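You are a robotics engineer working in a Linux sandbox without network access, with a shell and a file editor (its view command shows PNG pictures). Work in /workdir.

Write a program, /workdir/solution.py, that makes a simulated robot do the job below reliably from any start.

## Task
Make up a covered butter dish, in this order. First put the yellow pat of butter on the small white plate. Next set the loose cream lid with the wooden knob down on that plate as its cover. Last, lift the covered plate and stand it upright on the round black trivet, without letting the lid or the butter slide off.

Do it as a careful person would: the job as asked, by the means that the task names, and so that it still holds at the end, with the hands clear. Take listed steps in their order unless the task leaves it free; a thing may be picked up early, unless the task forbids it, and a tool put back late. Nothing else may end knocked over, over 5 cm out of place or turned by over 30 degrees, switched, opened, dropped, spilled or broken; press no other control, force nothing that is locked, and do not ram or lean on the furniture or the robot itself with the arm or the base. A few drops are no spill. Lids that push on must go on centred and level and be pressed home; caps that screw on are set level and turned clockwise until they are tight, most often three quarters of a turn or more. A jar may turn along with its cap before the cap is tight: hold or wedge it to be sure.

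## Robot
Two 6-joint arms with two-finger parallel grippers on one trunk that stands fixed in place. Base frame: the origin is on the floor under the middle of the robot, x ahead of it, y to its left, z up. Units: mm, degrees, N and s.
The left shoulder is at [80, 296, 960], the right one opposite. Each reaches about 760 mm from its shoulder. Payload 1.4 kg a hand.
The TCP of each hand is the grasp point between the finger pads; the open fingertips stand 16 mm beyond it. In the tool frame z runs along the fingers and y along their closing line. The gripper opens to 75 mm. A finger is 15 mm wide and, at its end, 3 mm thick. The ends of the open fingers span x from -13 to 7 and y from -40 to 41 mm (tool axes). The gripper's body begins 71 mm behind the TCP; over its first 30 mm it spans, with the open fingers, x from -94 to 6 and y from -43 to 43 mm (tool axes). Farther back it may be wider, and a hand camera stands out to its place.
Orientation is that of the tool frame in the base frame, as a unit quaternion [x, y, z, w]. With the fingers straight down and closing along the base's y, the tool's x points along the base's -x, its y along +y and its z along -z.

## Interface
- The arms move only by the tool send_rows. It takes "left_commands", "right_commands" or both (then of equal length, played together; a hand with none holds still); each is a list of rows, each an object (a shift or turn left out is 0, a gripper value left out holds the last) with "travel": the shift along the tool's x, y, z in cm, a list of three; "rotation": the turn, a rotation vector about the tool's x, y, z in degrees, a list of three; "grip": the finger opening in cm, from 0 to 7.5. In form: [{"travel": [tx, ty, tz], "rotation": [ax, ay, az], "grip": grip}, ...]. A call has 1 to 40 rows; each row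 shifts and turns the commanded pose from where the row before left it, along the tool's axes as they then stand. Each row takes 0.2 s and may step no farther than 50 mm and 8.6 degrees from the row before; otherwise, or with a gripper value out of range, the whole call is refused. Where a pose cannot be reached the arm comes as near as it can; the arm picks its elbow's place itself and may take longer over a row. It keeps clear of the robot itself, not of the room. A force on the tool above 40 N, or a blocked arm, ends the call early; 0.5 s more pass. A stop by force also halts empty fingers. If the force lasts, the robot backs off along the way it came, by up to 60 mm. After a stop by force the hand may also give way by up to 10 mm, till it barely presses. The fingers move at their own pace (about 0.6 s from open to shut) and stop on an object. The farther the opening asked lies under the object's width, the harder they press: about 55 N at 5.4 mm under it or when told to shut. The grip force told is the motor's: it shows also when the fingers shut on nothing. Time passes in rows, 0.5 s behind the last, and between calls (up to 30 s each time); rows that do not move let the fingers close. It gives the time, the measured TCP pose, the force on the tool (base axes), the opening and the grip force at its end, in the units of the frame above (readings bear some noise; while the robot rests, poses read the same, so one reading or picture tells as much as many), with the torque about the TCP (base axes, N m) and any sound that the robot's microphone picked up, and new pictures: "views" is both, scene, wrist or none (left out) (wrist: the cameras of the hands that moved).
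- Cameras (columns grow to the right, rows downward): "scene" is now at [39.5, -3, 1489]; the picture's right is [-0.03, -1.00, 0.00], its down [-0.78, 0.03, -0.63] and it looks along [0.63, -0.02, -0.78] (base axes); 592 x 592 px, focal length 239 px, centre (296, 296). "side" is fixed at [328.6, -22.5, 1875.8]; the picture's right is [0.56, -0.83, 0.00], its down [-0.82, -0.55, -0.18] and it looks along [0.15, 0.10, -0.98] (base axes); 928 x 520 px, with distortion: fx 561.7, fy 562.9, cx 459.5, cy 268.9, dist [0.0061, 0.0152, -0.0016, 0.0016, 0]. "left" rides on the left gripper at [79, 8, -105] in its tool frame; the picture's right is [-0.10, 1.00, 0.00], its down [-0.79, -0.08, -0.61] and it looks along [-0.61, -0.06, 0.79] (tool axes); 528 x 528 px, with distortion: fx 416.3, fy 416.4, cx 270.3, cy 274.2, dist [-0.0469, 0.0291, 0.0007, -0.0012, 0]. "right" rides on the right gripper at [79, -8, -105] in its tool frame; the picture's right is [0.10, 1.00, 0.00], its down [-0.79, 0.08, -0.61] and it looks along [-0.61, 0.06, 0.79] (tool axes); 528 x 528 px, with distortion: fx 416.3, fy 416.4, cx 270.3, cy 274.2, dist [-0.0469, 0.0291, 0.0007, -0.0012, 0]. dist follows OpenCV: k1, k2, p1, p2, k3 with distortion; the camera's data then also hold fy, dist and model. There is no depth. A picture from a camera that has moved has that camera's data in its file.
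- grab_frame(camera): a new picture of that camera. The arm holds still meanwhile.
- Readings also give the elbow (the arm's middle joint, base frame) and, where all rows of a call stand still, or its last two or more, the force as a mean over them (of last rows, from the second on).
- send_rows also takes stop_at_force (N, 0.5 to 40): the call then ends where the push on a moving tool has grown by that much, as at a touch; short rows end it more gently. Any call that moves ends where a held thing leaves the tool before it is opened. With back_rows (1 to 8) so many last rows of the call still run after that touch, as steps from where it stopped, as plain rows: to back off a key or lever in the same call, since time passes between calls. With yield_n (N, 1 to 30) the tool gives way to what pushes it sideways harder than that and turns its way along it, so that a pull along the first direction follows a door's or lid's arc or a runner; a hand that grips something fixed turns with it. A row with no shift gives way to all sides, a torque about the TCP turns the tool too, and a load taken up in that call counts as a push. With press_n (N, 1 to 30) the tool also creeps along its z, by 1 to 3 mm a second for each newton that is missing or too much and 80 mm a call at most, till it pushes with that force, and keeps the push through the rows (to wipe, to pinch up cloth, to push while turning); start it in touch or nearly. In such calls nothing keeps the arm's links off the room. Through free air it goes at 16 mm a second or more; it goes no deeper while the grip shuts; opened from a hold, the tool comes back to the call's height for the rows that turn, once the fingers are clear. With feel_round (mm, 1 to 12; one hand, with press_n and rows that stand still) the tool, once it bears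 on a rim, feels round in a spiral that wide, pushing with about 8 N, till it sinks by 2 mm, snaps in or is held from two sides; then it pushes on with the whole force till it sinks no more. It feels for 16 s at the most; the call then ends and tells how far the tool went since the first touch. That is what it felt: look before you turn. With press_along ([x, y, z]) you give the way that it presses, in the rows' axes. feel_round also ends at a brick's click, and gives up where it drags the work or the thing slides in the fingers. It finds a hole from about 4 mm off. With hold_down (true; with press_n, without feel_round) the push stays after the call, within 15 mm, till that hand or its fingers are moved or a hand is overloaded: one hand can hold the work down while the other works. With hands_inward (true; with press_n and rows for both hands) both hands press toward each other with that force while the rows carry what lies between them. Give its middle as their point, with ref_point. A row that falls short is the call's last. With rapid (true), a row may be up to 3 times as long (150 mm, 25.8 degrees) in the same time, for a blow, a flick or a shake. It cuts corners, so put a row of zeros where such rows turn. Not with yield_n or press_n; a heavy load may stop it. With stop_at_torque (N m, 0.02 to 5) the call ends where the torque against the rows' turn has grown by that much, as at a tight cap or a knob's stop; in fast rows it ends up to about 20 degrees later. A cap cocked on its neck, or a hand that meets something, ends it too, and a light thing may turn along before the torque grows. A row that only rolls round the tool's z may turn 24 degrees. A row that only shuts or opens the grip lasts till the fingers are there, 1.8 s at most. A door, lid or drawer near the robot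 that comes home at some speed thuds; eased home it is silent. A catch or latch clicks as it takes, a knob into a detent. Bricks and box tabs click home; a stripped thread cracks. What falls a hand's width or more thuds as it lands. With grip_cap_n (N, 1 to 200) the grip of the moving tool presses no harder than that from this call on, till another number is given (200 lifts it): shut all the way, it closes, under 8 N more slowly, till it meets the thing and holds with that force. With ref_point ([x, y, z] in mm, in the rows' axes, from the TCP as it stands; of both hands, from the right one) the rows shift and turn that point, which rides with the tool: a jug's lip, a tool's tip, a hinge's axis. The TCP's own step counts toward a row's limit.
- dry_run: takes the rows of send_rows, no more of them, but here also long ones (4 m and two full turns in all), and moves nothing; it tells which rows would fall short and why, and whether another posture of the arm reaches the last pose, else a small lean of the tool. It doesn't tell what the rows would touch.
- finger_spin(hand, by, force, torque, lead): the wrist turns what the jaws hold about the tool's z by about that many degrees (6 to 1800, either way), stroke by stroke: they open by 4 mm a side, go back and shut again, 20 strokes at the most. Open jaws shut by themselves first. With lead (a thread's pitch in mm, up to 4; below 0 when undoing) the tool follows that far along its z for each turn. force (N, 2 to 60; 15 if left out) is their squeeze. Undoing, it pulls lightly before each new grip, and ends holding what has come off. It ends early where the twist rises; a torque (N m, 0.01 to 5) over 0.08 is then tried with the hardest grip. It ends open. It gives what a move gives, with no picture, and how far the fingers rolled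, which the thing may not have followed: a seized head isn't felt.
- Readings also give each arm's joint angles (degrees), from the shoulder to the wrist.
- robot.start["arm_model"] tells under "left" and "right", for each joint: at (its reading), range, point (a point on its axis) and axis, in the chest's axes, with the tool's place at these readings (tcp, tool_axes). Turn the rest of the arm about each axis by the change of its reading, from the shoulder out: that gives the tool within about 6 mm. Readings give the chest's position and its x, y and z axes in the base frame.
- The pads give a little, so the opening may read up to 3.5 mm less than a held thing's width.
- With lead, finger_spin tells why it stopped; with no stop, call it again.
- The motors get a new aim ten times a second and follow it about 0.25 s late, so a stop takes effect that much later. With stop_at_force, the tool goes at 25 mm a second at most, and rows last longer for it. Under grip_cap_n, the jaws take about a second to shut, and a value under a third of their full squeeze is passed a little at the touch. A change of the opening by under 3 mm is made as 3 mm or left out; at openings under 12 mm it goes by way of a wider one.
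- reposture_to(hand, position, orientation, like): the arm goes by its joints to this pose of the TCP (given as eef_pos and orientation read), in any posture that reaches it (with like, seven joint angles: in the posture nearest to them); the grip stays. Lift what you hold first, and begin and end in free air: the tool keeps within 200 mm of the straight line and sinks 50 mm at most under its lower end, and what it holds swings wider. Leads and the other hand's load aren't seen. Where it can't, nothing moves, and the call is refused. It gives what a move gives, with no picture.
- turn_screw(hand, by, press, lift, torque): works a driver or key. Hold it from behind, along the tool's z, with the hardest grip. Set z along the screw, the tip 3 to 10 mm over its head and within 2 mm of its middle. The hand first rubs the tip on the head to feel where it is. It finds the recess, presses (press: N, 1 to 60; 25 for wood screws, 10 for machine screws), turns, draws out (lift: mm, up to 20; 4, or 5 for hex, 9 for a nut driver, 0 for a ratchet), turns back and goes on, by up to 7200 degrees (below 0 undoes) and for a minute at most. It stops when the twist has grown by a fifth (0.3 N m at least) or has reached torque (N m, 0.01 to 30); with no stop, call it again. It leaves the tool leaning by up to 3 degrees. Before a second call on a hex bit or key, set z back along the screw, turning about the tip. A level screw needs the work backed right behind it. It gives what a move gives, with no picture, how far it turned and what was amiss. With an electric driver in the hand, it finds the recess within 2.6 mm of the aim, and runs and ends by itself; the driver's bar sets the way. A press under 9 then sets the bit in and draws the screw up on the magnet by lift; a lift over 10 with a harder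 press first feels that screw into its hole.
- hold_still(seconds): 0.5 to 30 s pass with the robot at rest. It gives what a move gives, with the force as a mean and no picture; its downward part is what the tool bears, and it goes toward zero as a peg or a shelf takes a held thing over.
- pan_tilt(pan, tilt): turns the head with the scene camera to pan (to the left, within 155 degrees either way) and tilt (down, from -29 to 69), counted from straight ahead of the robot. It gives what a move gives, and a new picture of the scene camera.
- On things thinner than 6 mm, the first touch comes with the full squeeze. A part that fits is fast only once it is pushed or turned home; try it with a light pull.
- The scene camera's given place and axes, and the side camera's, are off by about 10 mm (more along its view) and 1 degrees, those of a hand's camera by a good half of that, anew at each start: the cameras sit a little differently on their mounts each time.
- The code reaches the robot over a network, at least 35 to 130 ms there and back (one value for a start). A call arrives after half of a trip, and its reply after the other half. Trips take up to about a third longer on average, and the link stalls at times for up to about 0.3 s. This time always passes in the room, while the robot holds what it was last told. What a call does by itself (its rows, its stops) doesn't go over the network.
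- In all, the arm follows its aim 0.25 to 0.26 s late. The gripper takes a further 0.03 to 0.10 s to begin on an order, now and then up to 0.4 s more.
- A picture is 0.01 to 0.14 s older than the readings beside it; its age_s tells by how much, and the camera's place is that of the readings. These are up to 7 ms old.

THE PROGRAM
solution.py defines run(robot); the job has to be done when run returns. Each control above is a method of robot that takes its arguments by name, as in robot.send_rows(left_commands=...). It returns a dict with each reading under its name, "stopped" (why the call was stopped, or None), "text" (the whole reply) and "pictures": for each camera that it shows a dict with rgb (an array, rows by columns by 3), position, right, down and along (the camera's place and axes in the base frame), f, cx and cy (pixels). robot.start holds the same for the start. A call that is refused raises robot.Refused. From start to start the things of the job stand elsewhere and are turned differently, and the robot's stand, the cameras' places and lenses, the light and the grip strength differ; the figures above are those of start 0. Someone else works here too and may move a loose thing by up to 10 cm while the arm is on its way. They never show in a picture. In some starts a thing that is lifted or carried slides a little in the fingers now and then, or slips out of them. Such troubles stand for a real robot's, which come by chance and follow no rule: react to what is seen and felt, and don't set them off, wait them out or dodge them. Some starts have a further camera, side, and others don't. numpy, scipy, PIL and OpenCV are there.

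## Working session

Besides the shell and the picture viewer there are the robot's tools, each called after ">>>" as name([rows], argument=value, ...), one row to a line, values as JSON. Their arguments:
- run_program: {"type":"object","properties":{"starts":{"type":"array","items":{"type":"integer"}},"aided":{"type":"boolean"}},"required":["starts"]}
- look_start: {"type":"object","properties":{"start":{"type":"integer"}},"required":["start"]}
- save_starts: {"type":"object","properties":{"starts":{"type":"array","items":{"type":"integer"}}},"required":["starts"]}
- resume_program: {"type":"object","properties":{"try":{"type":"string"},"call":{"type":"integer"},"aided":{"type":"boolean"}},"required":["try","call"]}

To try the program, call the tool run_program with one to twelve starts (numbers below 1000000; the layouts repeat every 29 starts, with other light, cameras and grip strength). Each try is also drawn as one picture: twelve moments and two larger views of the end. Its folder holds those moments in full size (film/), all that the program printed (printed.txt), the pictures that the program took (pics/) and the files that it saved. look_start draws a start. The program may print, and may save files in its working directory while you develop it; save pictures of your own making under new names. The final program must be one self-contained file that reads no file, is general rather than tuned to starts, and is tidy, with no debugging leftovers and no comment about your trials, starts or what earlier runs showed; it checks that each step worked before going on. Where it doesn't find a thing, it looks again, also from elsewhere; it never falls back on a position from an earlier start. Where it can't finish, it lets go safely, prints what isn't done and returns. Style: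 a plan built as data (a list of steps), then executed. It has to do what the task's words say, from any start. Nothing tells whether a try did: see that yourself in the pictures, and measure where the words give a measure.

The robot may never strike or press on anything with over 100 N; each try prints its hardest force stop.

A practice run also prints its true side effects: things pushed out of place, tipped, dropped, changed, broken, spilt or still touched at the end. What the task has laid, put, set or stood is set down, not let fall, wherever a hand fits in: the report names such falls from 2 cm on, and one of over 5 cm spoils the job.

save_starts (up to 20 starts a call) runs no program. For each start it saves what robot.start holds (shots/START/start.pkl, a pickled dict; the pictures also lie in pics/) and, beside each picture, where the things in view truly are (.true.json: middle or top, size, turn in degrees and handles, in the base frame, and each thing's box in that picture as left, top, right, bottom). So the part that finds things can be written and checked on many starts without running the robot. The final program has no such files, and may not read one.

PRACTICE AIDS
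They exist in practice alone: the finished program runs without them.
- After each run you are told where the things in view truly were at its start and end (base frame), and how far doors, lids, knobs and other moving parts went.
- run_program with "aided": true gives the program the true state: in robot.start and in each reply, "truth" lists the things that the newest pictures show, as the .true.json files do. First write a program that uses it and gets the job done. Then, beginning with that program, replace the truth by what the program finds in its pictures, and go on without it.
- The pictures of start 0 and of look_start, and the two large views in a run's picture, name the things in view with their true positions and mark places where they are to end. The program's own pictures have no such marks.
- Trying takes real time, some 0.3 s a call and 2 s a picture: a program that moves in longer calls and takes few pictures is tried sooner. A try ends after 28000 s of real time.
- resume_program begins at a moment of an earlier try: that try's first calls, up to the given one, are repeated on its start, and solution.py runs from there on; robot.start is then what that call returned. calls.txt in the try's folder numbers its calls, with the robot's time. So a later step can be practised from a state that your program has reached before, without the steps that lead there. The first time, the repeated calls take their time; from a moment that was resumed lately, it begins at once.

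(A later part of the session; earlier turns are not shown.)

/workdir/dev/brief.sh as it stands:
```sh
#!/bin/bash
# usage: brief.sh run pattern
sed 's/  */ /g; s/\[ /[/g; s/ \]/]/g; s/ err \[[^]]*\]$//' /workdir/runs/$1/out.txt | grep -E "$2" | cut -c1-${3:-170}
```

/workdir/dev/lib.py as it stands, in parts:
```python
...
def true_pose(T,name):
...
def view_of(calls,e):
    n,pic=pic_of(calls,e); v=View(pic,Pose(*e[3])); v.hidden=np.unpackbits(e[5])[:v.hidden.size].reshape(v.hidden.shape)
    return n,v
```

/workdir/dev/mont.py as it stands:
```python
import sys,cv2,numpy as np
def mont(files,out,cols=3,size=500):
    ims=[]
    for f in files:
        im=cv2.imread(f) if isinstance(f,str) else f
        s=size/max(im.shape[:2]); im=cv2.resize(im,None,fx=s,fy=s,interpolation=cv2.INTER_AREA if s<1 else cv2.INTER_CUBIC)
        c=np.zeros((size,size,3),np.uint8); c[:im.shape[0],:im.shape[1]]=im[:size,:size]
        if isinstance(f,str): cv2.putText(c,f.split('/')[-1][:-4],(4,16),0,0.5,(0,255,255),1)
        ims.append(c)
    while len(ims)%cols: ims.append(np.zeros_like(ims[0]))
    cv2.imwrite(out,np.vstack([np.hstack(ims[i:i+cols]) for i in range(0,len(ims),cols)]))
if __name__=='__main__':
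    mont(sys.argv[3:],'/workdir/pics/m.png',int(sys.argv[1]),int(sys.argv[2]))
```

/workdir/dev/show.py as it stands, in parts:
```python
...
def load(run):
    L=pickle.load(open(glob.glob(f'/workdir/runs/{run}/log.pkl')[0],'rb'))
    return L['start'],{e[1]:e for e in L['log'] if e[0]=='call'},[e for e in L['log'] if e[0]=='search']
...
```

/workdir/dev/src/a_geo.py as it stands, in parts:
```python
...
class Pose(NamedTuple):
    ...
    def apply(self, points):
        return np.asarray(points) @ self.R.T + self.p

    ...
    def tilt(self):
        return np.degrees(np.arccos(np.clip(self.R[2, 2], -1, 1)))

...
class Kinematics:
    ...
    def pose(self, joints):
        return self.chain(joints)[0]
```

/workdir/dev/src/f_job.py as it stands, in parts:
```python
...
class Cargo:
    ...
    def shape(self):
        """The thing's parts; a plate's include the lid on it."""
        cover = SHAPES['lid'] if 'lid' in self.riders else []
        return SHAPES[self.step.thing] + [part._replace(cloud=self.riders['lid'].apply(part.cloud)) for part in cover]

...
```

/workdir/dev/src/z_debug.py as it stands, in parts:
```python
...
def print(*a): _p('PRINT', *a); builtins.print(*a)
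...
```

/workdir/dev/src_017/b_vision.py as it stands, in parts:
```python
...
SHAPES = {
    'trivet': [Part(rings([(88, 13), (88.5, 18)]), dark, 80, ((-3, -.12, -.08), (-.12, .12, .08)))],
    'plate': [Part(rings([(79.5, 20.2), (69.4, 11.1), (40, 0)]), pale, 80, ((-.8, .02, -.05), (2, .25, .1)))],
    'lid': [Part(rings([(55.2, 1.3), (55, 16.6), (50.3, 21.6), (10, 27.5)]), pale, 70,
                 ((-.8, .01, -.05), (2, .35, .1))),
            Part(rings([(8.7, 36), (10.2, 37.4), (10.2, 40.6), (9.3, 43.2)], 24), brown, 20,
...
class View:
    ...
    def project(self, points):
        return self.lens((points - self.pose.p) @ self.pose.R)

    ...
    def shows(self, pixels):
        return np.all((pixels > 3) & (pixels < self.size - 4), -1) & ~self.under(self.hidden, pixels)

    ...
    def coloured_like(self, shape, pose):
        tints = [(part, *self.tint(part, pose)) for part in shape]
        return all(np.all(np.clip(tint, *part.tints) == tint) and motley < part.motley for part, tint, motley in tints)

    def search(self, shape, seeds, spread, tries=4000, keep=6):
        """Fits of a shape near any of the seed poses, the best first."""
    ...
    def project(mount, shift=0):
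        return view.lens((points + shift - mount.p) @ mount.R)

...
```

View /workdir/pics/m.png

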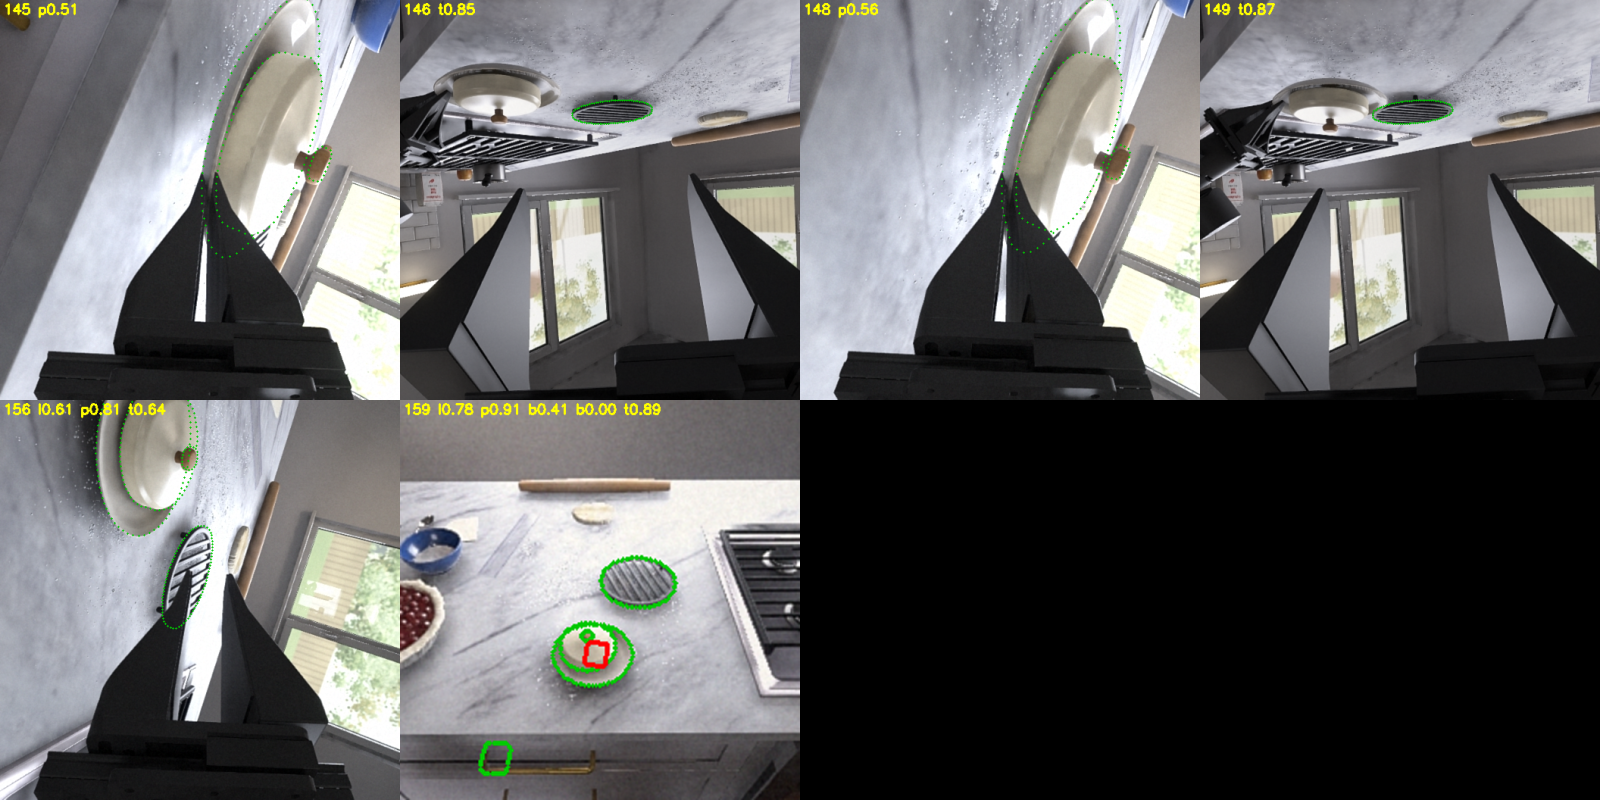

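```bash
cd /workdir/dev; cat > k1.py <<'E'
from show import *
import sys
out=[]
for run in sys.argv[2:]:
    st,calls,searches=load(run)
    for e in searches:
        seeds=[Pose(*s) for s in e[6]]
        if len(seeds) not in (1,6) or seeds[0].tilt()>1e-3 or e[4][0][1]>0.68: continue
        n,v=view_of(calls,e); name=e[2]; shape=SHAPES[name]
        px=v.project(seeds[0].apply(shape[0].cloud))
        T={x['name']:x for x in calls[n][4].get('truth',[])}
        tp=true_pose(T,name); tt=T.get({'plate':'side plate'}.get(name,name),{}).get('tilt')
        t=time.process_time()
        fits=v.search(shape,seeds,e[7]+np.diag([7,7,7,11,11,0])**2,30000,20)
        f=fits[0]
        out.append(dict(run=run,n=n,name=name,kind=calls[n][2],up=e[4][0][1],score=f.score,merit=f.merit,tilt=f.pose.tilt(),width=f.width,col=v.coloured_like(shape,f.pose),
            shown=v.shows(px).mean(),d=f.pose.p-seeds[0].p,err=None if tp is None else f.pose.p-tp.p,tt=tt,cpu=time.process_time()-t,pose=tuple(f.pose)))
pickle.dump(out,open(sys.argv[1],'wb'))
E
A=$(cd /workdir/runs; ls -d 020_* 018_* ); B=$(cd /workdir/runs; ls -d 017_* 016_*); echo $A $B | wc -w
(time python k1.py k1a.pkl $A) 2>&1 | tail -4 & (time python k1.py k1b.pkl $B) 2>&1 | tail -4; wait
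cat > k2.py <<'E'
from lib import *
o=sum((pickle.load(open(f,'rb')) for f in glob.glob('k1?.pkl')),[])
print(len(o),np.mean([x['cpu'] for x in o]))
for x in o:
    if x['merit']>max(x['up']+0.06,0.45): print(x['run'],x['n'],x['name'],x['kind'][:4],f"up {x['up']:.2f} s {x['score']:.2f} m {x['merit']:.2f} tilt {x['tilt']:.0f} ({x['tt']}) w {x['width']:.0f} sh {x['shown']:.1f}",'' if x['col'] else 'COL',x['d'].round(),None if x['err'] is None else x['err'].round())
E
python k2.py
```

```text
38

real	0m0.527s
user	0m0.495s
sys	0m0.036s

real	0m47.334s
user	0m53.282s
sys	0m2.302s
157 0.33180095317834346
016_start30 11 butter grab up 0.59 s 0.72 m 0.71 tilt 7 (None) w 86 sh 1.0  [7. 8. 7.] [5. 3. 8.]
016_start30 14 butter grab up 0.58 s 0.76 m 0.76 tilt 6 (None) w 118 sh 1.0  [ 0. -3. -0.] [ 1. -5.  0.]
016_start30 17 butter grab up 0.59 s 0.76 m 0.76 tilt 5 (None) w 130 sh 1.0  [ 3. -2. -3.] [-0. -6. -2.]
016_start30 23 butter grab up 0.57 s 0.75 m 0.74 tilt 4 (None) w 148 sh 1.0  [ 3. -0. -2.] [-1. -4. -0.]
016_start30 44 butter grab up 0.64 s 0.73 m 0.72 tilt 6 (None) w 84 sh 1.0  [ 3. -3. -1.] [ 1. -6.  1.]
016_start34 29 butter grab up 0.19 s 0.52 m 0.48 tilt 9 (None) w 76 sh 1.0  [ 13. -11.  18.] [-27.  28.  23.]
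016_start34 64 plate grab up 0.66 s 0.81 m 0.81 tilt 1 (0) w 129 sh 0.8  [-1. -2. -1.] [-2.  5.  3.]
016_start36 142 trivet grab up 0.42 s 0.50 m 0.49 tilt 1 (0) w 277 sh 0.3  [-2. -2. -1.] [-9. -4.  0.]
016_start39 50 butter grab up 0.56 s 0.68 m 0.67 tilt 5 (None) w 79 sh 1.0  [ 5.  4. -4.] [10.  3. -2.]
016_start43 51 butter grab up 0.52 s 0.58 m 0.58 tilt 3 (None) w 80 sh 1.0  [3. 1. 0.] [ 8. -5. -1.]
016_start48 23 butter grab up 0.54 s 0.61 m 0.61 tilt 3 (None) w 160 sh 1.0  [ 2. -1. -1.] [1. 0. 0.]
017_start37 43 butter grab up 0.62 s 0.75 m 0.74 tilt 5 (None) w 85 sh 1.0  [-1. -0. -6.] [-5. -4. -9.]
017_start37 78 plate grab up 0.62 s 0.69 m 0.69 tilt 2 (0) w 118 sh 0.7  [ 2. -1. -1.] [ 0. -3. -5.]
017_start37 138 trivet grab up 0.35 s 0.47 m 0.47 tilt 9 (0) w 264 sh 0.3  [-1.  3. -3.] [-5.  8. -8.]
017_start38 19 butter grab up 0.66 s 0.75 m 0.72 tilt 17 (None) w 132 sh 1.0  [  9.  -1. -10.] [ 13.   3. -10.]
017_start38 39 butter grab up 0.49 s 0.65 m 0.64 tilt 6 (None) w 83 sh 1.0  [ 1.  3. -1.] [ 2. 11. -1.]
017_start40 134 trivet grab up 0.33 s 0.46 m 0.45 tilt 7 (0) w 281 sh 0.3  [ 0. -1. -1.] [-6. 13. -3.]
017_start41 165 trivet grab up 0.43 s 0.53 m 0.53 tilt 5 (0) w 261 sh 0.4  [ 4. -3.  3.] [ 2. -2.  1.]
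017_start44 23 butter grab up 0.60 s 0.70 m 0.68 tilt 5 (None) w 140 sh 1.0  [12.  0. -6.] [15. -4. -6.]
017_start45 27 plate grab up 0.65 s 0.78 m 0.77 tilt 2 (0) w 158 sh 0.9  [-2.  5. -1.] [11.  2. -1.]
017_start45 30 plate grab up 0.66 s 0.79 m 0.79 tilt 2 (0) w 158 sh 0.9  [-1.  5. -1.] [11.  1. -1.]
017_start47 136 trivet grab up 0.38 s 0.45 m 0.45 tilt 6 (0) w 261 sh 0.3  [ 1. -0. -0.] [  2. -11.  -6.]
```

```bash
cd /workdir/dev; ls /workdir/runs/018_start20 /workdir/runs/020_start6; A=$(cd /workdir/runs; ls -d 020_* ); B=$(cd /workdir/runs; ls -d 015_* 014_*); echo $A $B
python k1.py k1a.pkl $A 2>&1 | tail -4 & python k1.py k1c.pkl $B 2>&1 | tail -4; wait; python k2.py | grep -v '^01[67]'
```

```text
/workdir/runs/018_start20:
calls.txt
film
film.png
pics
printed.txt
solution.py

/workdir/runs/020_start6:
calls.txt
film
film.png
log.pkl
out.txt
pics
printed.txt
solution.py
020_start1 020_start11 020_start12 020_start13 020_start26 020_start3 020_start6 020_start8 014_start10 014_start15 014_start16 014_start18 014_start19 014_start2 014_start5 014_start8 015_start15 015_start2 015_start5 015_start8
490 0.33362258701428543
020_start1 11 butter grab up 0.63 s 0.74 m 0.74 tilt 7 (None) w 81 sh 1.0  [ 3. -4.  6.] [5. 3. 7.]
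020_start1 14 butter grab up 0.56 s 0.72 m 0.72 tilt 4 (None) w 110 sh 1.0  [-1. -3. -2.] [ 0.  3. -1.]
020_start1 19 butter grab up 0.54 s 0.68 m 0.68 tilt 6 (None) w 120 sh 1.0  [ 3. -0. -1.] [ 1.  4. -0.]
020_start1 22 butter grab up 0.58 s 0.70 m 0.69 tilt 6 (None) w 139 sh 1.0  [ 0.  2. -1.] [1. 6. 0.]
020_start1 44 butter grab up 0.58 s 0.69 m 0.69 tilt 8 (None) w 103 sh 1.0  [ 3. -1.  2.] [-2.  8.  4.]
020_start1 104 lid grab up 0.34 s 0.82 m 0.80 tilt 14 (14) w 199 sh 0.7  [-3. -1. 14.] [-0. -6. -1.]
020_start1 110 lid grab up 0.21 s 0.82 m 0.78 tilt 14 (14) w 202 sh 0.9  [-10.  -5.  13.] [-1. -6. -1.]
020_start1 129 lid grab up 0.20 s 0.83 m 0.73 tilt 11 (11) w 203 sh 0.7  [ -9. -34.  10.] [-1. -5. -1.]
020_start1 134 lid grab up 0.29 s 0.78 m 0.76 tilt 10 (11) w 83 sh 1.0  [-5.  1.  9.] [ 2.  5. -3.]
020_start1 137 lid grab up 0.20 s 0.82 m 0.80 tilt 11 (11) w 205 sh 0.9  [-10.  -7.   9.] [-2. -3. -3.]
020_start11 126 lid grab up 0.21 s 0.84 m 0.80 tilt 19 (20) w 176 sh 1.0  [-12.  -1.  13.] [ 7. 14.  2.]
020_start11 126 plate grab up 0.54 s 0.85 m 0.81 tilt 19 (19) w 245 sh 0.3  [-2. -1. 16.] [ 4. 15.  1.]
020_start11 132 lid grab up 0.25 s 0.83 m 0.79 tilt 20 (20) w 199 sh 0.9  [ 3.  3. 15.] [10. 14.  4.]
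020_start11 137 lid grab up 0.28 s 0.83 m 0.79 tilt 20 (20) w 202 sh 0.9  [ 2.  3. 15.] [10. 14.  4.]
020_start11 142 lid grab up 0.22 s 0.84 m 0.80 tilt 20 (20) w 205 sh 1.0  [-1.  1. 17.] [ 8. 13.  6.]
020_start11 147 lid grab up 0.25 s 0.83 m 0.79 tilt 20 (20) w 202 sh 0.9  [ 1.  3. 15.] [10. 14.  4.]
020_start11 152 lid grab up 0.20 s 0.83 m 0.79 tilt 20 (20) w 207 sh 1.0  [-0.  2. 18.] [ 9. 13.  6.]
020_start11 157 lid grab up 0.28 s 0.82 m 0.78 tilt 20 (20) w 202 sh 0.9  [ 2.  2. 15.] [10. 13.  4.]
020_start11 162 lid grab up 0.22 s 0.84 m 0.79 tilt 19 (20) w 205 sh 1.0  [-1.  2. 17.] [ 8. 13.  6.]
020_start11 167 lid grab up 0.25 s 0.83 m 0.79 tilt 20 (20) w 203 sh 0.9  [ 1.  3. 15.] [10. 14.  4.]
020_start11 172 lid grab up 0.18 s 0.84 m 0.79 tilt 20 (20) w 206 sh 1.0  [-0.  2. 18.] [ 8. 13.  6.]
020_start12 36 butter grab up 0.50 s 0.64 m 0.61 tilt 7 (None) w 96 sh 1.0  [-18.   3.   3.] [  1. -12.  -2.]
020_start12 45 butter grab up 0.47 s 0.61 m 0.60 tilt 9 (None) w 82 sh 1.0 COL [ 1. -4.  1.] [ 12. -11.  -5.]
020_start12 48 butter grab up 0.53 s 0.60 m 0.60 tilt 9 (None) w 113 sh 1.0  [ 0. -4.  2.] [ 12. -11.  -4.]
020_start12 51 butter grab up 0.52 s 0.61 m 0.60 tilt 9 (None) w 130 sh 1.0  [-1. -4.  3.] [ 11. -11.  -4.]
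020_start12 57 butter grab up 0.41 s 0.60 m 0.59 tilt 9 (None) w 145 sh 1.0  [ 0. -5.  2.] [10. -9. -4.]
020_start12 82 butter grab up 0.45 s 0.66 m 0.66 tilt 7 (None) w 85 sh 1.0  [ 3. -2. -1.] [ 9. -8. -5.]
020_start12 156 lid grab up 0.61 s 0.83 m 0.80 tilt 3 (5) w 163 sh 1.0  [ 7. 19. -4.] [ 5. -8. -9.]
020_start12 156 trivet grab up 0.64 s 0.74 m 0.72 tilt 2 (0) w 136 sh 0.7  [ -2. -13.  -6.] [  0. -14. -11.]
020_start12 162 lid grab up 0.67 s 0.82 m 0.82 tilt 4 (5) w 96 sh 1.0  [-4.  3. -1.] [ 0. -3. -6.]
020_start12 192 lid grab up 0.42 s 0.85 m 0.84 tilt 6 (7) w 195 sh 1.0  [ 1.  0. -4.] [ 3. -3. -7.]
020_start12 198 lid grab up 0.39 s 0.81 m 0.81 tilt 6 (7) w 106 sh 1.0  [-0.  1. -2.] [ 4. -2. -4.]
020_start12 201 lid grab up 0.44 s 0.64 m 0.64 tilt 5 (7) w 166 sh 1.0  [5. 2. 1.] [ 9. -2. -2.]
020_start12 205 lid grab up 0.53 s 0.60 m 0.60 tilt 6 (7) w 206 sh 0.9  [ 3.  2. -1.] [ 7. -2. -4.]
020_start12 210 lid grab up 0.41 s 0.66 m 0.65 tilt 5 (7) w 217 sh 0.9  [ 6.  2. -0.] [ 8. -3. -3.]
020_start12 216 lid grab up 0.42 s 0.65 m 0.64 tilt 5 (7) w 230 sh 0.8  [ 6.  2. -0.] [ 8. -3. -3.]
020_start12 220 lid grab up 0.41 s 0.58 m 0.58 tilt 5 (7) w 241 sh 0.8  [ 4.  5. -0.] [ 6. -1. -3.]
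020_start12 252 lid grab up 0.53 s 0.62 m 0.60 tilt 9 (6) w 167 sh 1.0  [13. -3.  2.] [ 13. -10.  -1.]
020_start12 252 trivet grab up 0.37 s 0.47 m 0.46 tilt 14 (0) w 254 sh 0.3  [-4.  3. -6.] [ -5.  -0. -11.]
020_start13 200 trivet grab up 0.49 s 0.58 m 0.58 tilt 3 (0) w 275 sh 0.3  [1. 3. 2.] [-12.  18.   2.]
020_start26 76 lid grab up 0.18 s 0.79 m 0.78 tilt 11 (11) w 191 sh 0.7  [-0. -1. 11.] [-2. -1. -1.]
020_start26 82 lid grab up 0.31 s 0.78 m 0.76 tilt 11 (11) w 81 sh 1.0  [-9.  1.  7.] [-0.  5. -5.]
020_start26 85 lid grab up 0.24 s 0.81 m 0.77 tilt 11 (11) w 207 sh 0.9  [-12.  -5.  10.] [-4. -2. -2.]
020_start3 69 lid grab up 0.28 s 0.77 m 0.75 tilt 16 (17) w 218 sh 0.8  [3. 4. 3.] [-8. -1. -0.]
020_start3 72 lid pan_ up 0.40 s 0.77 m 0.75 tilt 16 (17) w 42 sh 1.0  [2. 5. 3.] [-9. -0. -1.]
020_start3 75 lid grab up 0.28 s 0.81 m 0.76 tilt 17 (17) w 189 sh 0.9  [-2. -2. 16.] [-10.  -2.  -1.]
020_start6 34 butter grab up 0.37 s 0.71 m 0.65 tilt 19 (None) w 86 sh 1.0  [-6. 18. 13.] [ 3. -4.  1.]
020_start6 43 butter grab up 0.42 s 0.71 m 0.69 tilt 19 (None) w 88 sh 1.0  [-7. -1.  4.] [ 2. -6. -1.]
020_start6 46 butter grab up 0.25 s 0.65 m 0.63 tilt 19 (None) w 131 sh 1.0  [-5. -3.  6.] [ 3. -8.  0.]
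020_start6 56 butter grab up 0.58 s 0.65 m 0.64 tilt 9 (None) w 92 sh 1.0  [-7. -4.  6.] [ 2. -6. -0.]
020_start6 59 butter grab up 0.44 s 0.57 m 0.56 tilt 12 (None) w 125 sh 1.0  [-1. -4. -3.] [ 8. -6. -9.]
020_start6 63 butter grab up 0.39 s 0.56 m 0.55 tilt 13 (None) w 148 sh 1.0  [-0. -1.  0.] [ 8. -3. -6.]
020_start6 73 butter grab up 0.30 s 0.70 m 0.68 tilt 18 (None) w 85 sh 1.0  [ 1.  1. 11.] [ 9. -1.  6.]
020_start6 85 butter grab up 0.45 s 0.59 m 0.58 tilt 12 (None) w 126 sh 1.0  [ 0. -4. -3.] [ 8. -6. -8.]
020_start6 90 butter grab up 0.41 s 0.59 m 0.56 tilt 19 (None) w 138 sh 1.0  [ 2. -8. -3.] [ 10. -10.  -8.]
020_start6 93 butter grab up 0.39 s 0.59 m 0.58 tilt 14 (None) w 166 sh 1.0  [ 0. -3. -1.] [ 8. -4. -6.]
020_start6 103 butter grab up 0.39 s 0.73 m 0.70 tilt 19 (None) w 84 sh 1.0  [ 0.  3. 12.] [9. 0. 7.]
020_start6 112 butter grab up 0.57 s 0.67 m 0.66 tilt 7 (None) w 92 sh 1.0  [-1. -0.  1.] [ 7. -3. -3.]
020_start6 115 butter grab up 0.37 s 0.57 m 0.56 tilt 11 (None) w 125 sh 1.0  [ 0. -5. -3.] [ 8. -6. -7.]
020_start6 125 butter grab up 0.35 s 0.71 m 0.68 tilt 18 (None) w 86 sh 1.0  [ 1.  4. 14.] [ 9.  1. 10.]
020_start6 137 butter grab up 0.46 s 0.58 m 0.57 tilt 11 (None) w 125 sh 1.0  [-0. -5. -4.] [ 7. -7. -7.]
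020_start6 140 butter grab up 0.41 s 0.58 m 0.56 tilt 11 (None) w 138 sh 1.0  [ 3. -7. -5.] [ 8. -8. -7.]
020_start6 143 butter grab up 0.40 s 0.58 m 0.55 tilt 14 (None) w 154 sh 1.0  [  5. -10.  -7.] [10. -9. -9.]
020_start6 161 butter grab up 0.54 s 0.64 m 0.63 tilt 13 (None) w 81 sh 1.0  [ 2. -3.  5.] [ 3. -5.  8.]
020_start6 202 lid grab up 0.48 s 0.86 m 0.86 tilt 5 (5) w 205 sh 0.8  [-1.  1.  2.] [ 4. -3.  4.]
020_start6 208 lid grab up 0.59 s 0.88 m 0.87 tilt 5 (5) w 131 sh 1.0  [-5.  6.  4.] [1. 2. 6.]
020_start6 260 trivet grab up 0.47 s 0.54 m 0.54 tilt 0 (0) w 269 sh 0.3  [ 0. -3.  0.] [ 2. -7.  2.]
020_start8 77 lid grab up 0.29 s 0.78 m 0.77 tilt 9 (8) w 191 sh 0.9  [-1. -2.  3.] [-5. -7. -4.]
020_start8 83 lid grab up 0.23 s 0.72 m 0.70 tilt 9 (8) w 185 sh 1.0  [-8.  0.  6.] [-6. -6. -1.]
020_start8 200 trivet grab up 0.33 s 0.48 m 0.48 tilt 3 (0) w 259 sh 0.4  [-4. -0. -4.] [-9.  4. -6.]
014_start10 102 lid grab up 0.64 s 0.76 m 0.76 tilt 2 (3) w 183 sh 1.0  [-3. -1. -1.] [ 9. -5. -7.]
014_start10 106 lid grab up 0.57 s 0.66 m 0.66 tilt 3 (3) w 227 sh 0.9  [1. 1. 3.] [11. -4. -3.]
014_start10 109 lid grab up 0.45 s 0.60 m 0.60 tilt 2 (3) w 241 sh 0.9  [ 4.  1. -2.] [13. -4. -9.]
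014_start10 112 lid grab up 0.57 s 0.66 m 0.66 tilt 2 (3) w 252 sh 0.8  [ 4.  1. -2.] [ 13.  -4. -10.]
014_start10 115 lid grab up 0.60 s 0.71 m 0.71 tilt 1 (3) w 263 sh 0.8  [ 3.  1. -2.] [ 13.  -4. -12.]
014_start10 137 lid grab up 0.66 s 0.76 m 0.76 tilt 3 (3) w 182 sh 1.0  [ 2. -2.  5.] [ 12. -11.  -6.]
014_start15 11 butter grab up 0.66 s 0.76 m 0.76 tilt 2 (None) w 88 sh 1.0  [-5. -6. -7.] [-3. -2. -6.]
014_start15 14 butter grab up 0.56 s 0.76 m 0.76 tilt 0 (None) w 105 sh 1.0  [ 5. -3.  1.] [4. 0. 0.]
014_start15 17 butter grab up 0.55 s 0.75 m 0.75 tilt 0 (None) w 122 sh 1.0  [ 1. -1.  0.] [ 1.  2. -0.]
014_start15 20 butter grab up 0.57 s 0.70 m 0.69 tilt 1 (None) w 144 sh 1.0  [0. 1. 0.] [ 2.  3. -1.]
014_start15 23 butter grab up 0.41 s 0.75 m 0.73 tilt 5 (None) w 89 sh 1.0  [-12.   3.   4.] [2. 5. 4.]
014_start15 26 butter grab up 0.51 s 0.74 m 0.72 tilt 15 (None) w 115 sh 1.0  [ 3. -0. -6.] [17.  2. -7.]
014_start15 30 butter grab up 0.47 s 0.67 m 0.67 tilt 2 (None) w 139 sh 1.0  [-0. -0.  1.] [16.  3. -0.]
014_start15 37 butter grab up 0.47 s 0.67 m 0.67 tilt 5 (None) w 153 sh 1.0  [-2.  2. -1.] [15.  5. -2.]
014_start15 46 butter grab up 0.50 s 0.76 m 0.74 tilt 5 (None) w 86 sh 1.0  [-11.   3.   8.] [5. 5. 7.]
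014_start15 55 butter grab up 0.58 s 0.73 m 0.70 tilt 6 (None) w 80 sh 1.0  [-1. -2. -2.] [ 4. -1. -4.]
014_start15 58 butter grab up 0.54 s 0.77 m 0.77 tilt 1 (None) w 109 sh 1.0  [-0. -1.  1.] [ 4. -0. -1.]
014_start15 61 butter grab up 0.52 s 0.72 m 0.72 tilt 9 (None) w 125 sh 1.0  [-2. -1. -2.] [ 2. -1. -4.]
014_start15 64 butter grab up 0.53 s 0.73 m 0.73 tilt 1 (None) w 144 sh 1.0  [-1.  1.  0.] [ 3.  1. -2.]
014_start15 105 lid grab up 0.65 s 0.74 m 0.74 tilt 0 (0) w 328 sh 1.0  [-0. -0.  0.] [-0.  0. -2.]
014_start15 108 lid grab up 0.67 s 0.76 m 0.76 tilt 0 (0) w 374 sh 1.0  [ 0. -0. -1.] [-1.  1. -3.]
014_start15 147 lid grab up 0.66 s 0.74 m 0.73 tilt 1 (1) w 229 sh 0.9  [ 2. -0.  0.] [ 2.  2. -2.]
014_start15 150 lid grab up 0.66 s 0.72 m 0.72 tilt 1 (1) w 241 sh 0.8  [ 1.  0. -1.] [ 1.  1. -3.]
014_start15 156 lid grab up 0.66 s 0.75 m 0.75 tilt 1 (1) w 253 sh 0.8  [ 2.  2. -1.] [ 2.  3. -4.]
014_start16 8 butter grab up 0.65 s 0.77 m 0.76 tilt 4 (None) w 97 sh 1.0  [ -3. -20. -23.] [  3. -10. -24.]
014_start16 33 plate grab up 0.60 s 0.71 m 0.70 tilt 2 (0) w 157 sh 0.9  [-5. -5.  4.] [3. 9. 3.]
014_start16 63 lid grab up 0.61 s 0.72 m 0.72 tilt 0 (0) w 344 sh 1.0  [-0.  2.  0.] [ 0. 19. -4.]
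014_start16 91 lid grab up 0.66 s 0.74 m 0.73 tilt 0 (0) w 178 sh 1.0  [-3. -1. -0.] [ 2. 12. -3.]
014_start16 96 lid grab up 0.58 s 0.69 m 0.69 tilt 1 (0) w 215 sh 0.9  [1. 1. 1.] [ 7. 15. -2.]
014_start16 101 lid grab up 0.57 s 0.67 m 0.67 tilt 1 (0) w 230 sh 0.9  [-0. -0. -0.] [ 6. 14. -5.]
014_start16 101 plate grab up 0.68 s 0.79 m 0.79 tilt 0 (0) w 327 sh 0.5  [ 2. -0. -1.] [ 9. 14. -5.]
014_start16 104 plate grab up 0.66 s 0.79 m 0.78 tilt 2 (0) w 337 sh 0.5  [ 4. -3. -3.] [11. 10. -7.]
014_start16 107 lid grab up 0.52 s 0.60 m 0.60 tilt 0 (0) w 252 sh 0.8  [-0. -0. -0.] [ 6. 13. -4.]
014_start16 107 plate grab up 0.66 s 0.78 m 0.78 tilt 1 (0) w 353 sh 0.5  [ 3. -0. -1.] [10. 13. -6.]
014_start16 131 lid grab up 0.56 s 0.78 m 0.78 tilt 1 (0) w 178 sh 1.0  [-6.  2.  2.] [ 9. 24. -2.]
014_start16 131 plate grab up 0.67 s 0.78 m 0.78 tilt 1 (0) w 249 sh 0.4  [-3.  1. -3.] [13. 23. -7.]
014_start16 131 trivet grab up 0.39 s 0.45 m 0.45 tilt 6 (0) w 279 sh 0.3  [0. 2. 0.] [ 2. 25. -4.]
014_start18 19 butter grab up 0.57 s 0.72 m 0.72 tilt 2 (None) w 151 sh 1.0  [1. 2. 1.] [ 5. -0. -3.]
014_start18 46 butter grab up 0.55 s 0.70 m 0.63 tilt 13 (None) w 85 sh 1.0  [-20.   4.  11.] [-13.   5.   5.]
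014_start2 14 butter grab up 0.64 s 0.76 m 0.76 tilt 2 (None) w 101 sh 1.0  [-0. -7. -0.] [3. 1. 1.]
014_start2 20 butter grab up 0.64 s 0.73 m 0.73 tilt 0 (None) w 115 sh 1.0  [-0.  0.  1.] [-2.  3.  3.]
014_start5 95 lid grab up 0.64 s 0.73 m 0.73 tilt 0 (1) w 223 sh 0.9  [ 1. -0.  0.] [-3. -2. -1.]
014_start5 109 lid grab up 0.67 s 0.76 m 0.76 tilt 1 (1) w 170 sh 1.0  [-2.  2. -3.] [-5. -0. -5.]
014_start5 113 lid grab up 0.62 s 0.70 m 0.70 tilt 1 (1) w 210 sh 0.9  [2. 0. 3.] [-1. -1.  1.]
014_start5 119 lid grab up 0.67 s 0.73 m 0.73 tilt 0 (1) w 233 sh 0.8  [ 0. -1. -0.] [-3. -3. -3.]
014_start5 147 trivet grab up 0.38 s 0.47 m 0.47 tilt 8 (0) w 269 sh 0.3  [3. 2. 4.] [-6. -2.  1.]
014_start8 45 butter grab up 0.66 s 0.73 m 0.72 tilt 3 (None) w 79 sh 1.0  [-1.  0. -8.] [ -3. -12.  -5.]
014_start8 134 trivet grab up 0.40 s 0.48 m 0.48 tilt 4 (0) w 254 sh 0.4  [-2. -0. -2.] [-4.  1. -5.]
014_start8 137 lid pan_ up 0.42 s 0.62 m 0.62 tilt 6 (0) w 37 sh 1.0  [3. 6. 4.] [6. 1. 1.]
014_start8 138 trivet pan_ up 0.51 s 0.73 m 0.73 tilt 4 (None) w 64 sh 1.0  [-0.  1.  5.] [ 1. -1.  2.]
014_start8 139 lid pan_ up 0.40 s 0.53 m 0.52 tilt 8 (0) w 45 sh 1.0 COL [-1.  3. -2.] [ 53. 496. -36.]
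014_start8 139 trivet pan_ up 0.53 s 0.73 m 0.72 tilt 5 (None) w 58 sh 1.0  [-1. -0.  4.] [ 0. -2.  1.]
014_start8 140 lid pan_ up 0.46 s 0.58 m 0.58 tilt 6 (0) w 36 sh 1.0 COL [-0.  1. -2.] [ 53. 494. -37.]
014_start8 141 lid pan_ up 0.45 s 0.56 m 0.56 tilt 5 (0) w 33 sh 1.0 COL [-0.  1. -2.] [ 52. 494. -36.]
014_start8 142 lid pan_ up 0.37 s 0.53 m 0.50 tilt 7 (0) w 44 sh 1.0 COL [-8. 14. -2.] [ 45. 506. -37.]
014_start8 142 trivet pan_ up 0.54 s 0.72 m 0.72 tilt 5 (None) w 58 sh 1.0  [-1. -0.  4.] [-0. -2.  1.]
014_start8 143 lid pan_ up 0.45 s 0.54 m 0.54 tilt 5 (0) w 36 sh 1.0 COL [-1.  1. -2.] [ 52. 494. -36.]
014_start8 145 lid pan_ up 0.37 s 0.50 m 0.49 tilt 8 (0) w 45 sh 1.0 COL [-2.  4. -2.] [ 50. 496. -36.]
014_start8 146 lid pan_ up 0.45 s 0.54 m 0.54 tilt 8 (0) w 36 sh 1.0 COL [-1.  1. -3.] [ 50. 493. -38.]
014_start8 147 lid pan_ up 0.44 s 0.57 m 0.57 tilt 7 (0) w 33 sh 1.0 COL [-1.  1. -2.] [ 50. 493. -37.]
014_start8 147 trivet pan_ up 0.49 s 0.70 m 0.70 tilt 5 (None) w 63 sh 1.0  [1. 1. 5.] [ 2. -1.  2.]
014_start8 148 lid pan_ up 0.37 s 0.53 m 0.52 tilt 8 (0) w 45 sh 1.0 COL [-1.  3. -2.] [ 50. 495. -36.]
014_start8 148 trivet pan_ up 0.55 s 0.71 m 0.71 tilt 5 (None) w 58 sh 1.0  [-0. -0.  3.] [ 0. -2. -0.]
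014_start8 150 trivet pan_ up 0.48 s 0.67 m 0.67 tilt 4 (None) w 63 sh 1.0  [1. 1. 4.] [ 1. -1.  1.]
014_start8 151 lid pan_ up 0.43 s 0.54 m 0.52 tilt 7 (0) w 44 sh 1.0 COL [-7. 12. -1.] [ 43. 504. -35.]
014_start8 152 lid pan_ up 0.47 s 0.56 m 0.56 tilt 5 (0) w 36 sh 1.0 COL [-0.  0. -2.] [ 50. 492. -37.]
014_start8 153 trivet pan_ up 0.47 s 0.68 m 0.67 tilt 4 (None) w 63 sh 1.0  [1. 1. 4.] [ 2. -1.  0.]
014_start8 203 butter pan_ up 0.50 s 0.58 m 0.58 tilt 6 (None) w 15 sh 1.0 COL [-0.  3.  3.] [100. 528. -25.]
014_start8 204 butter pan_ up 0.55 s 0.62 m 0.62 tilt 7 (None) w 14 sh 1.0 COL [ 2. -2.  3.] [103. 521. -24.]
014_start8 205 lid pan_ up 0.44 s 0.51 m 0.50 tilt 10 (0) w 42 sh 1.0  [ 3. -3. -0.] [128. 626. -35.]
014_start8 206 butter pan_ up 0.51 s 0.59 m 0.58 tilt 6 (None) w 17 sh 1.0 COL [ 1. -1.  2.] [102. 522. -26.]
014_start8 207 butter pan_ up 0.52 s 0.60 m 0.59 tilt 6 (None) w 14 sh 1.0 COL [ 2. -4.  2.] [103. 519. -25.]
014_start8 208 butter pan_ up 0.41 s 0.47 m 0.47 tilt 5 (None) w 22 sh 1.0 COL [ 3. -2.  4.] [103. 521. -24.]
015_start5 133 trivet grab up 0.36 s 0.53 m 0.52 tilt 8 (0) w 268 sh 0.3  [5. 2. 4.] [-5.  1.  3.]
015_start8 144 trivet grab up 0.35 s 0.54 m 0.53 tilt 4 (0) w 254 sh 0.4  [-6. -2. -5.] [-8. -0. -7.]
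```

```bash
cd /workdir/dev; for r in $(cd /workdir/runs; ls -d 015_* 016_* 017_*); do ./brief.sh $r 'ASKEW' 140 | sed "s/^/$r /"; done | head -40; python - <<'E'
from show import *
for run,ns in (('020_start6',[11,34,149,155,161,192,208]),('020_start12',[11,36,82,108,162]),('020_start1',[11,44])):
    st,calls,searches=load(run)
    for n in ns:
        print(run,n,[{k:v for k,v in t.items() if k not in('name','box')} for t in calls[n][4].get('truth',[]) if t['name'] in('butter pat',)])
E
python show.py 4 400 020_start6 154 155 161r 192r 202r 208r 020_start12 192r 198r
```

```text
020_start6 11 [{'centre': [461.0, -151.0, 921.0], 'corners': [[489.0, -153.0, 914.0], [467.0, -124.0, 927.0], [433.0, -149.0, 916.0], [455.0, -178.0, 926.0]], 'top_z': 932.0}]
020_start6 34 [{'centre': [451.0, -20.0, 932.0], 'corners': [[479.0, -28.0, 931.0], [461.0, 7.0, 934.0], [424.0, -11.0, 935.0], [442.0, -47.0, 930.0]], 'top_z': 947.0}]
020_start6 149 [{'centre': [455.0, -19.0, 961.0], 'corners': [[482.0, -29.0, 957.0], [462.0, 7.0, 966.0], [429.0, -9.0, 962.0], [443.0, -45.0, 957.0]], 'top_z': 975.0}]
020_start6 155 [{'centre': [442.0, 30.0, 934.0], 'corners': [[471.0, 31.0, 928.0], [445.0, 56.0, 926.0], [415.0, 30.0, 928.0], [439.0, 2.0, 931.0]], 'top_z': 948.0}]
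020_start6 161 [{'centre': [444.0, 28.0, 928.0], 'corners': [[473.0, 28.0, 932.0], [447.0, 54.0, 920.0], [417.0, 28.0, 923.0], [442.0, 0.0, 932.0]], 'top_z': 943.0}]
020_start6 192 [{'centre': [444.0, 28.0, 928.0], 'corners': [[473.0, 28.0, 932.0], [447.0, 54.0, 920.0], [417.0, 28.0, 923.0], [442.0, 0.0, 932.0]], 'top_z': 943.0}]
020_start6 208 [{'centre': [444.0, 28.0, 928.0], 'corners': [[473.0, 28.0, 932.0], [447.0, 54.0, 920.0], [417.0, 28.0, 922.0], [442.0, 0.0, 932.0]], 'top_z': 941.0}]
020_start12 11 [{'centre': [573.0, -176.0, 921.0], 'corners': [[592.0, -196.0, 926.0], [591.0, -154.0, 914.0], [554.0, -156.0, 927.0], [555.0, -198.0, 916.0]], 'top_z': 932.0}]
020_start12 36 [{'centre': [454.0, -12.0, 929.0], 'corners': [[478.0, -27.0, 929.0], [466.0, 13.0, 924.0], [430.0, 3.0, 932.0], [442.0, -37.0, 933.0]], 'top_z': 943.0}]
020_start12 82 [{'centre': [426.0, 12.0, 927.0], 'corners': [[453.0, 14.0, 923.0], [422.0, 38.0, 933.0], [398.0, 11.0, 933.0], [430.0, -16.0, 922.0]], 'top_z': 939.0}]
020_start12 108 [{'centre': [426.0, 12.0, 927.0], 'corners': [[453.0, 14.0, 923.0], [422.0, 38.0, 933.0], [398.0, 11.0, 933.0], [430.0, -16.0, 922.0]], 'top_z': 939.0}]
020_start12 162 [{'centre': [537.0, 44.0, 927.0], 'corners': [[565.0, 46.0, 923.0], [534.0, 71.0, 933.0], [509.0, 43.0, 933.0], [541.0, 16.0, 922.0]], 'top_z': 939.0}]
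020_start1 11 [{'centre': [517.0, -190.0, 921.0], 'corners': [[541.0, -177.0, 916.0], [507.0, -164.0, 926.0], [493.0, -203.0, 914.0], [527.0, -216.0, 927.0]], 'top_z': 932.0}]
020_start1 44 [{'centre': [465.0, -24.0, 927.0], 'corners': [[491.0, -32.0, 933.0], [469.0, 3.0, 922.0], [438.0, -16.0, 932.0], [460.0, -52.0, 920.0]], 'top_z': 938.0}]
```

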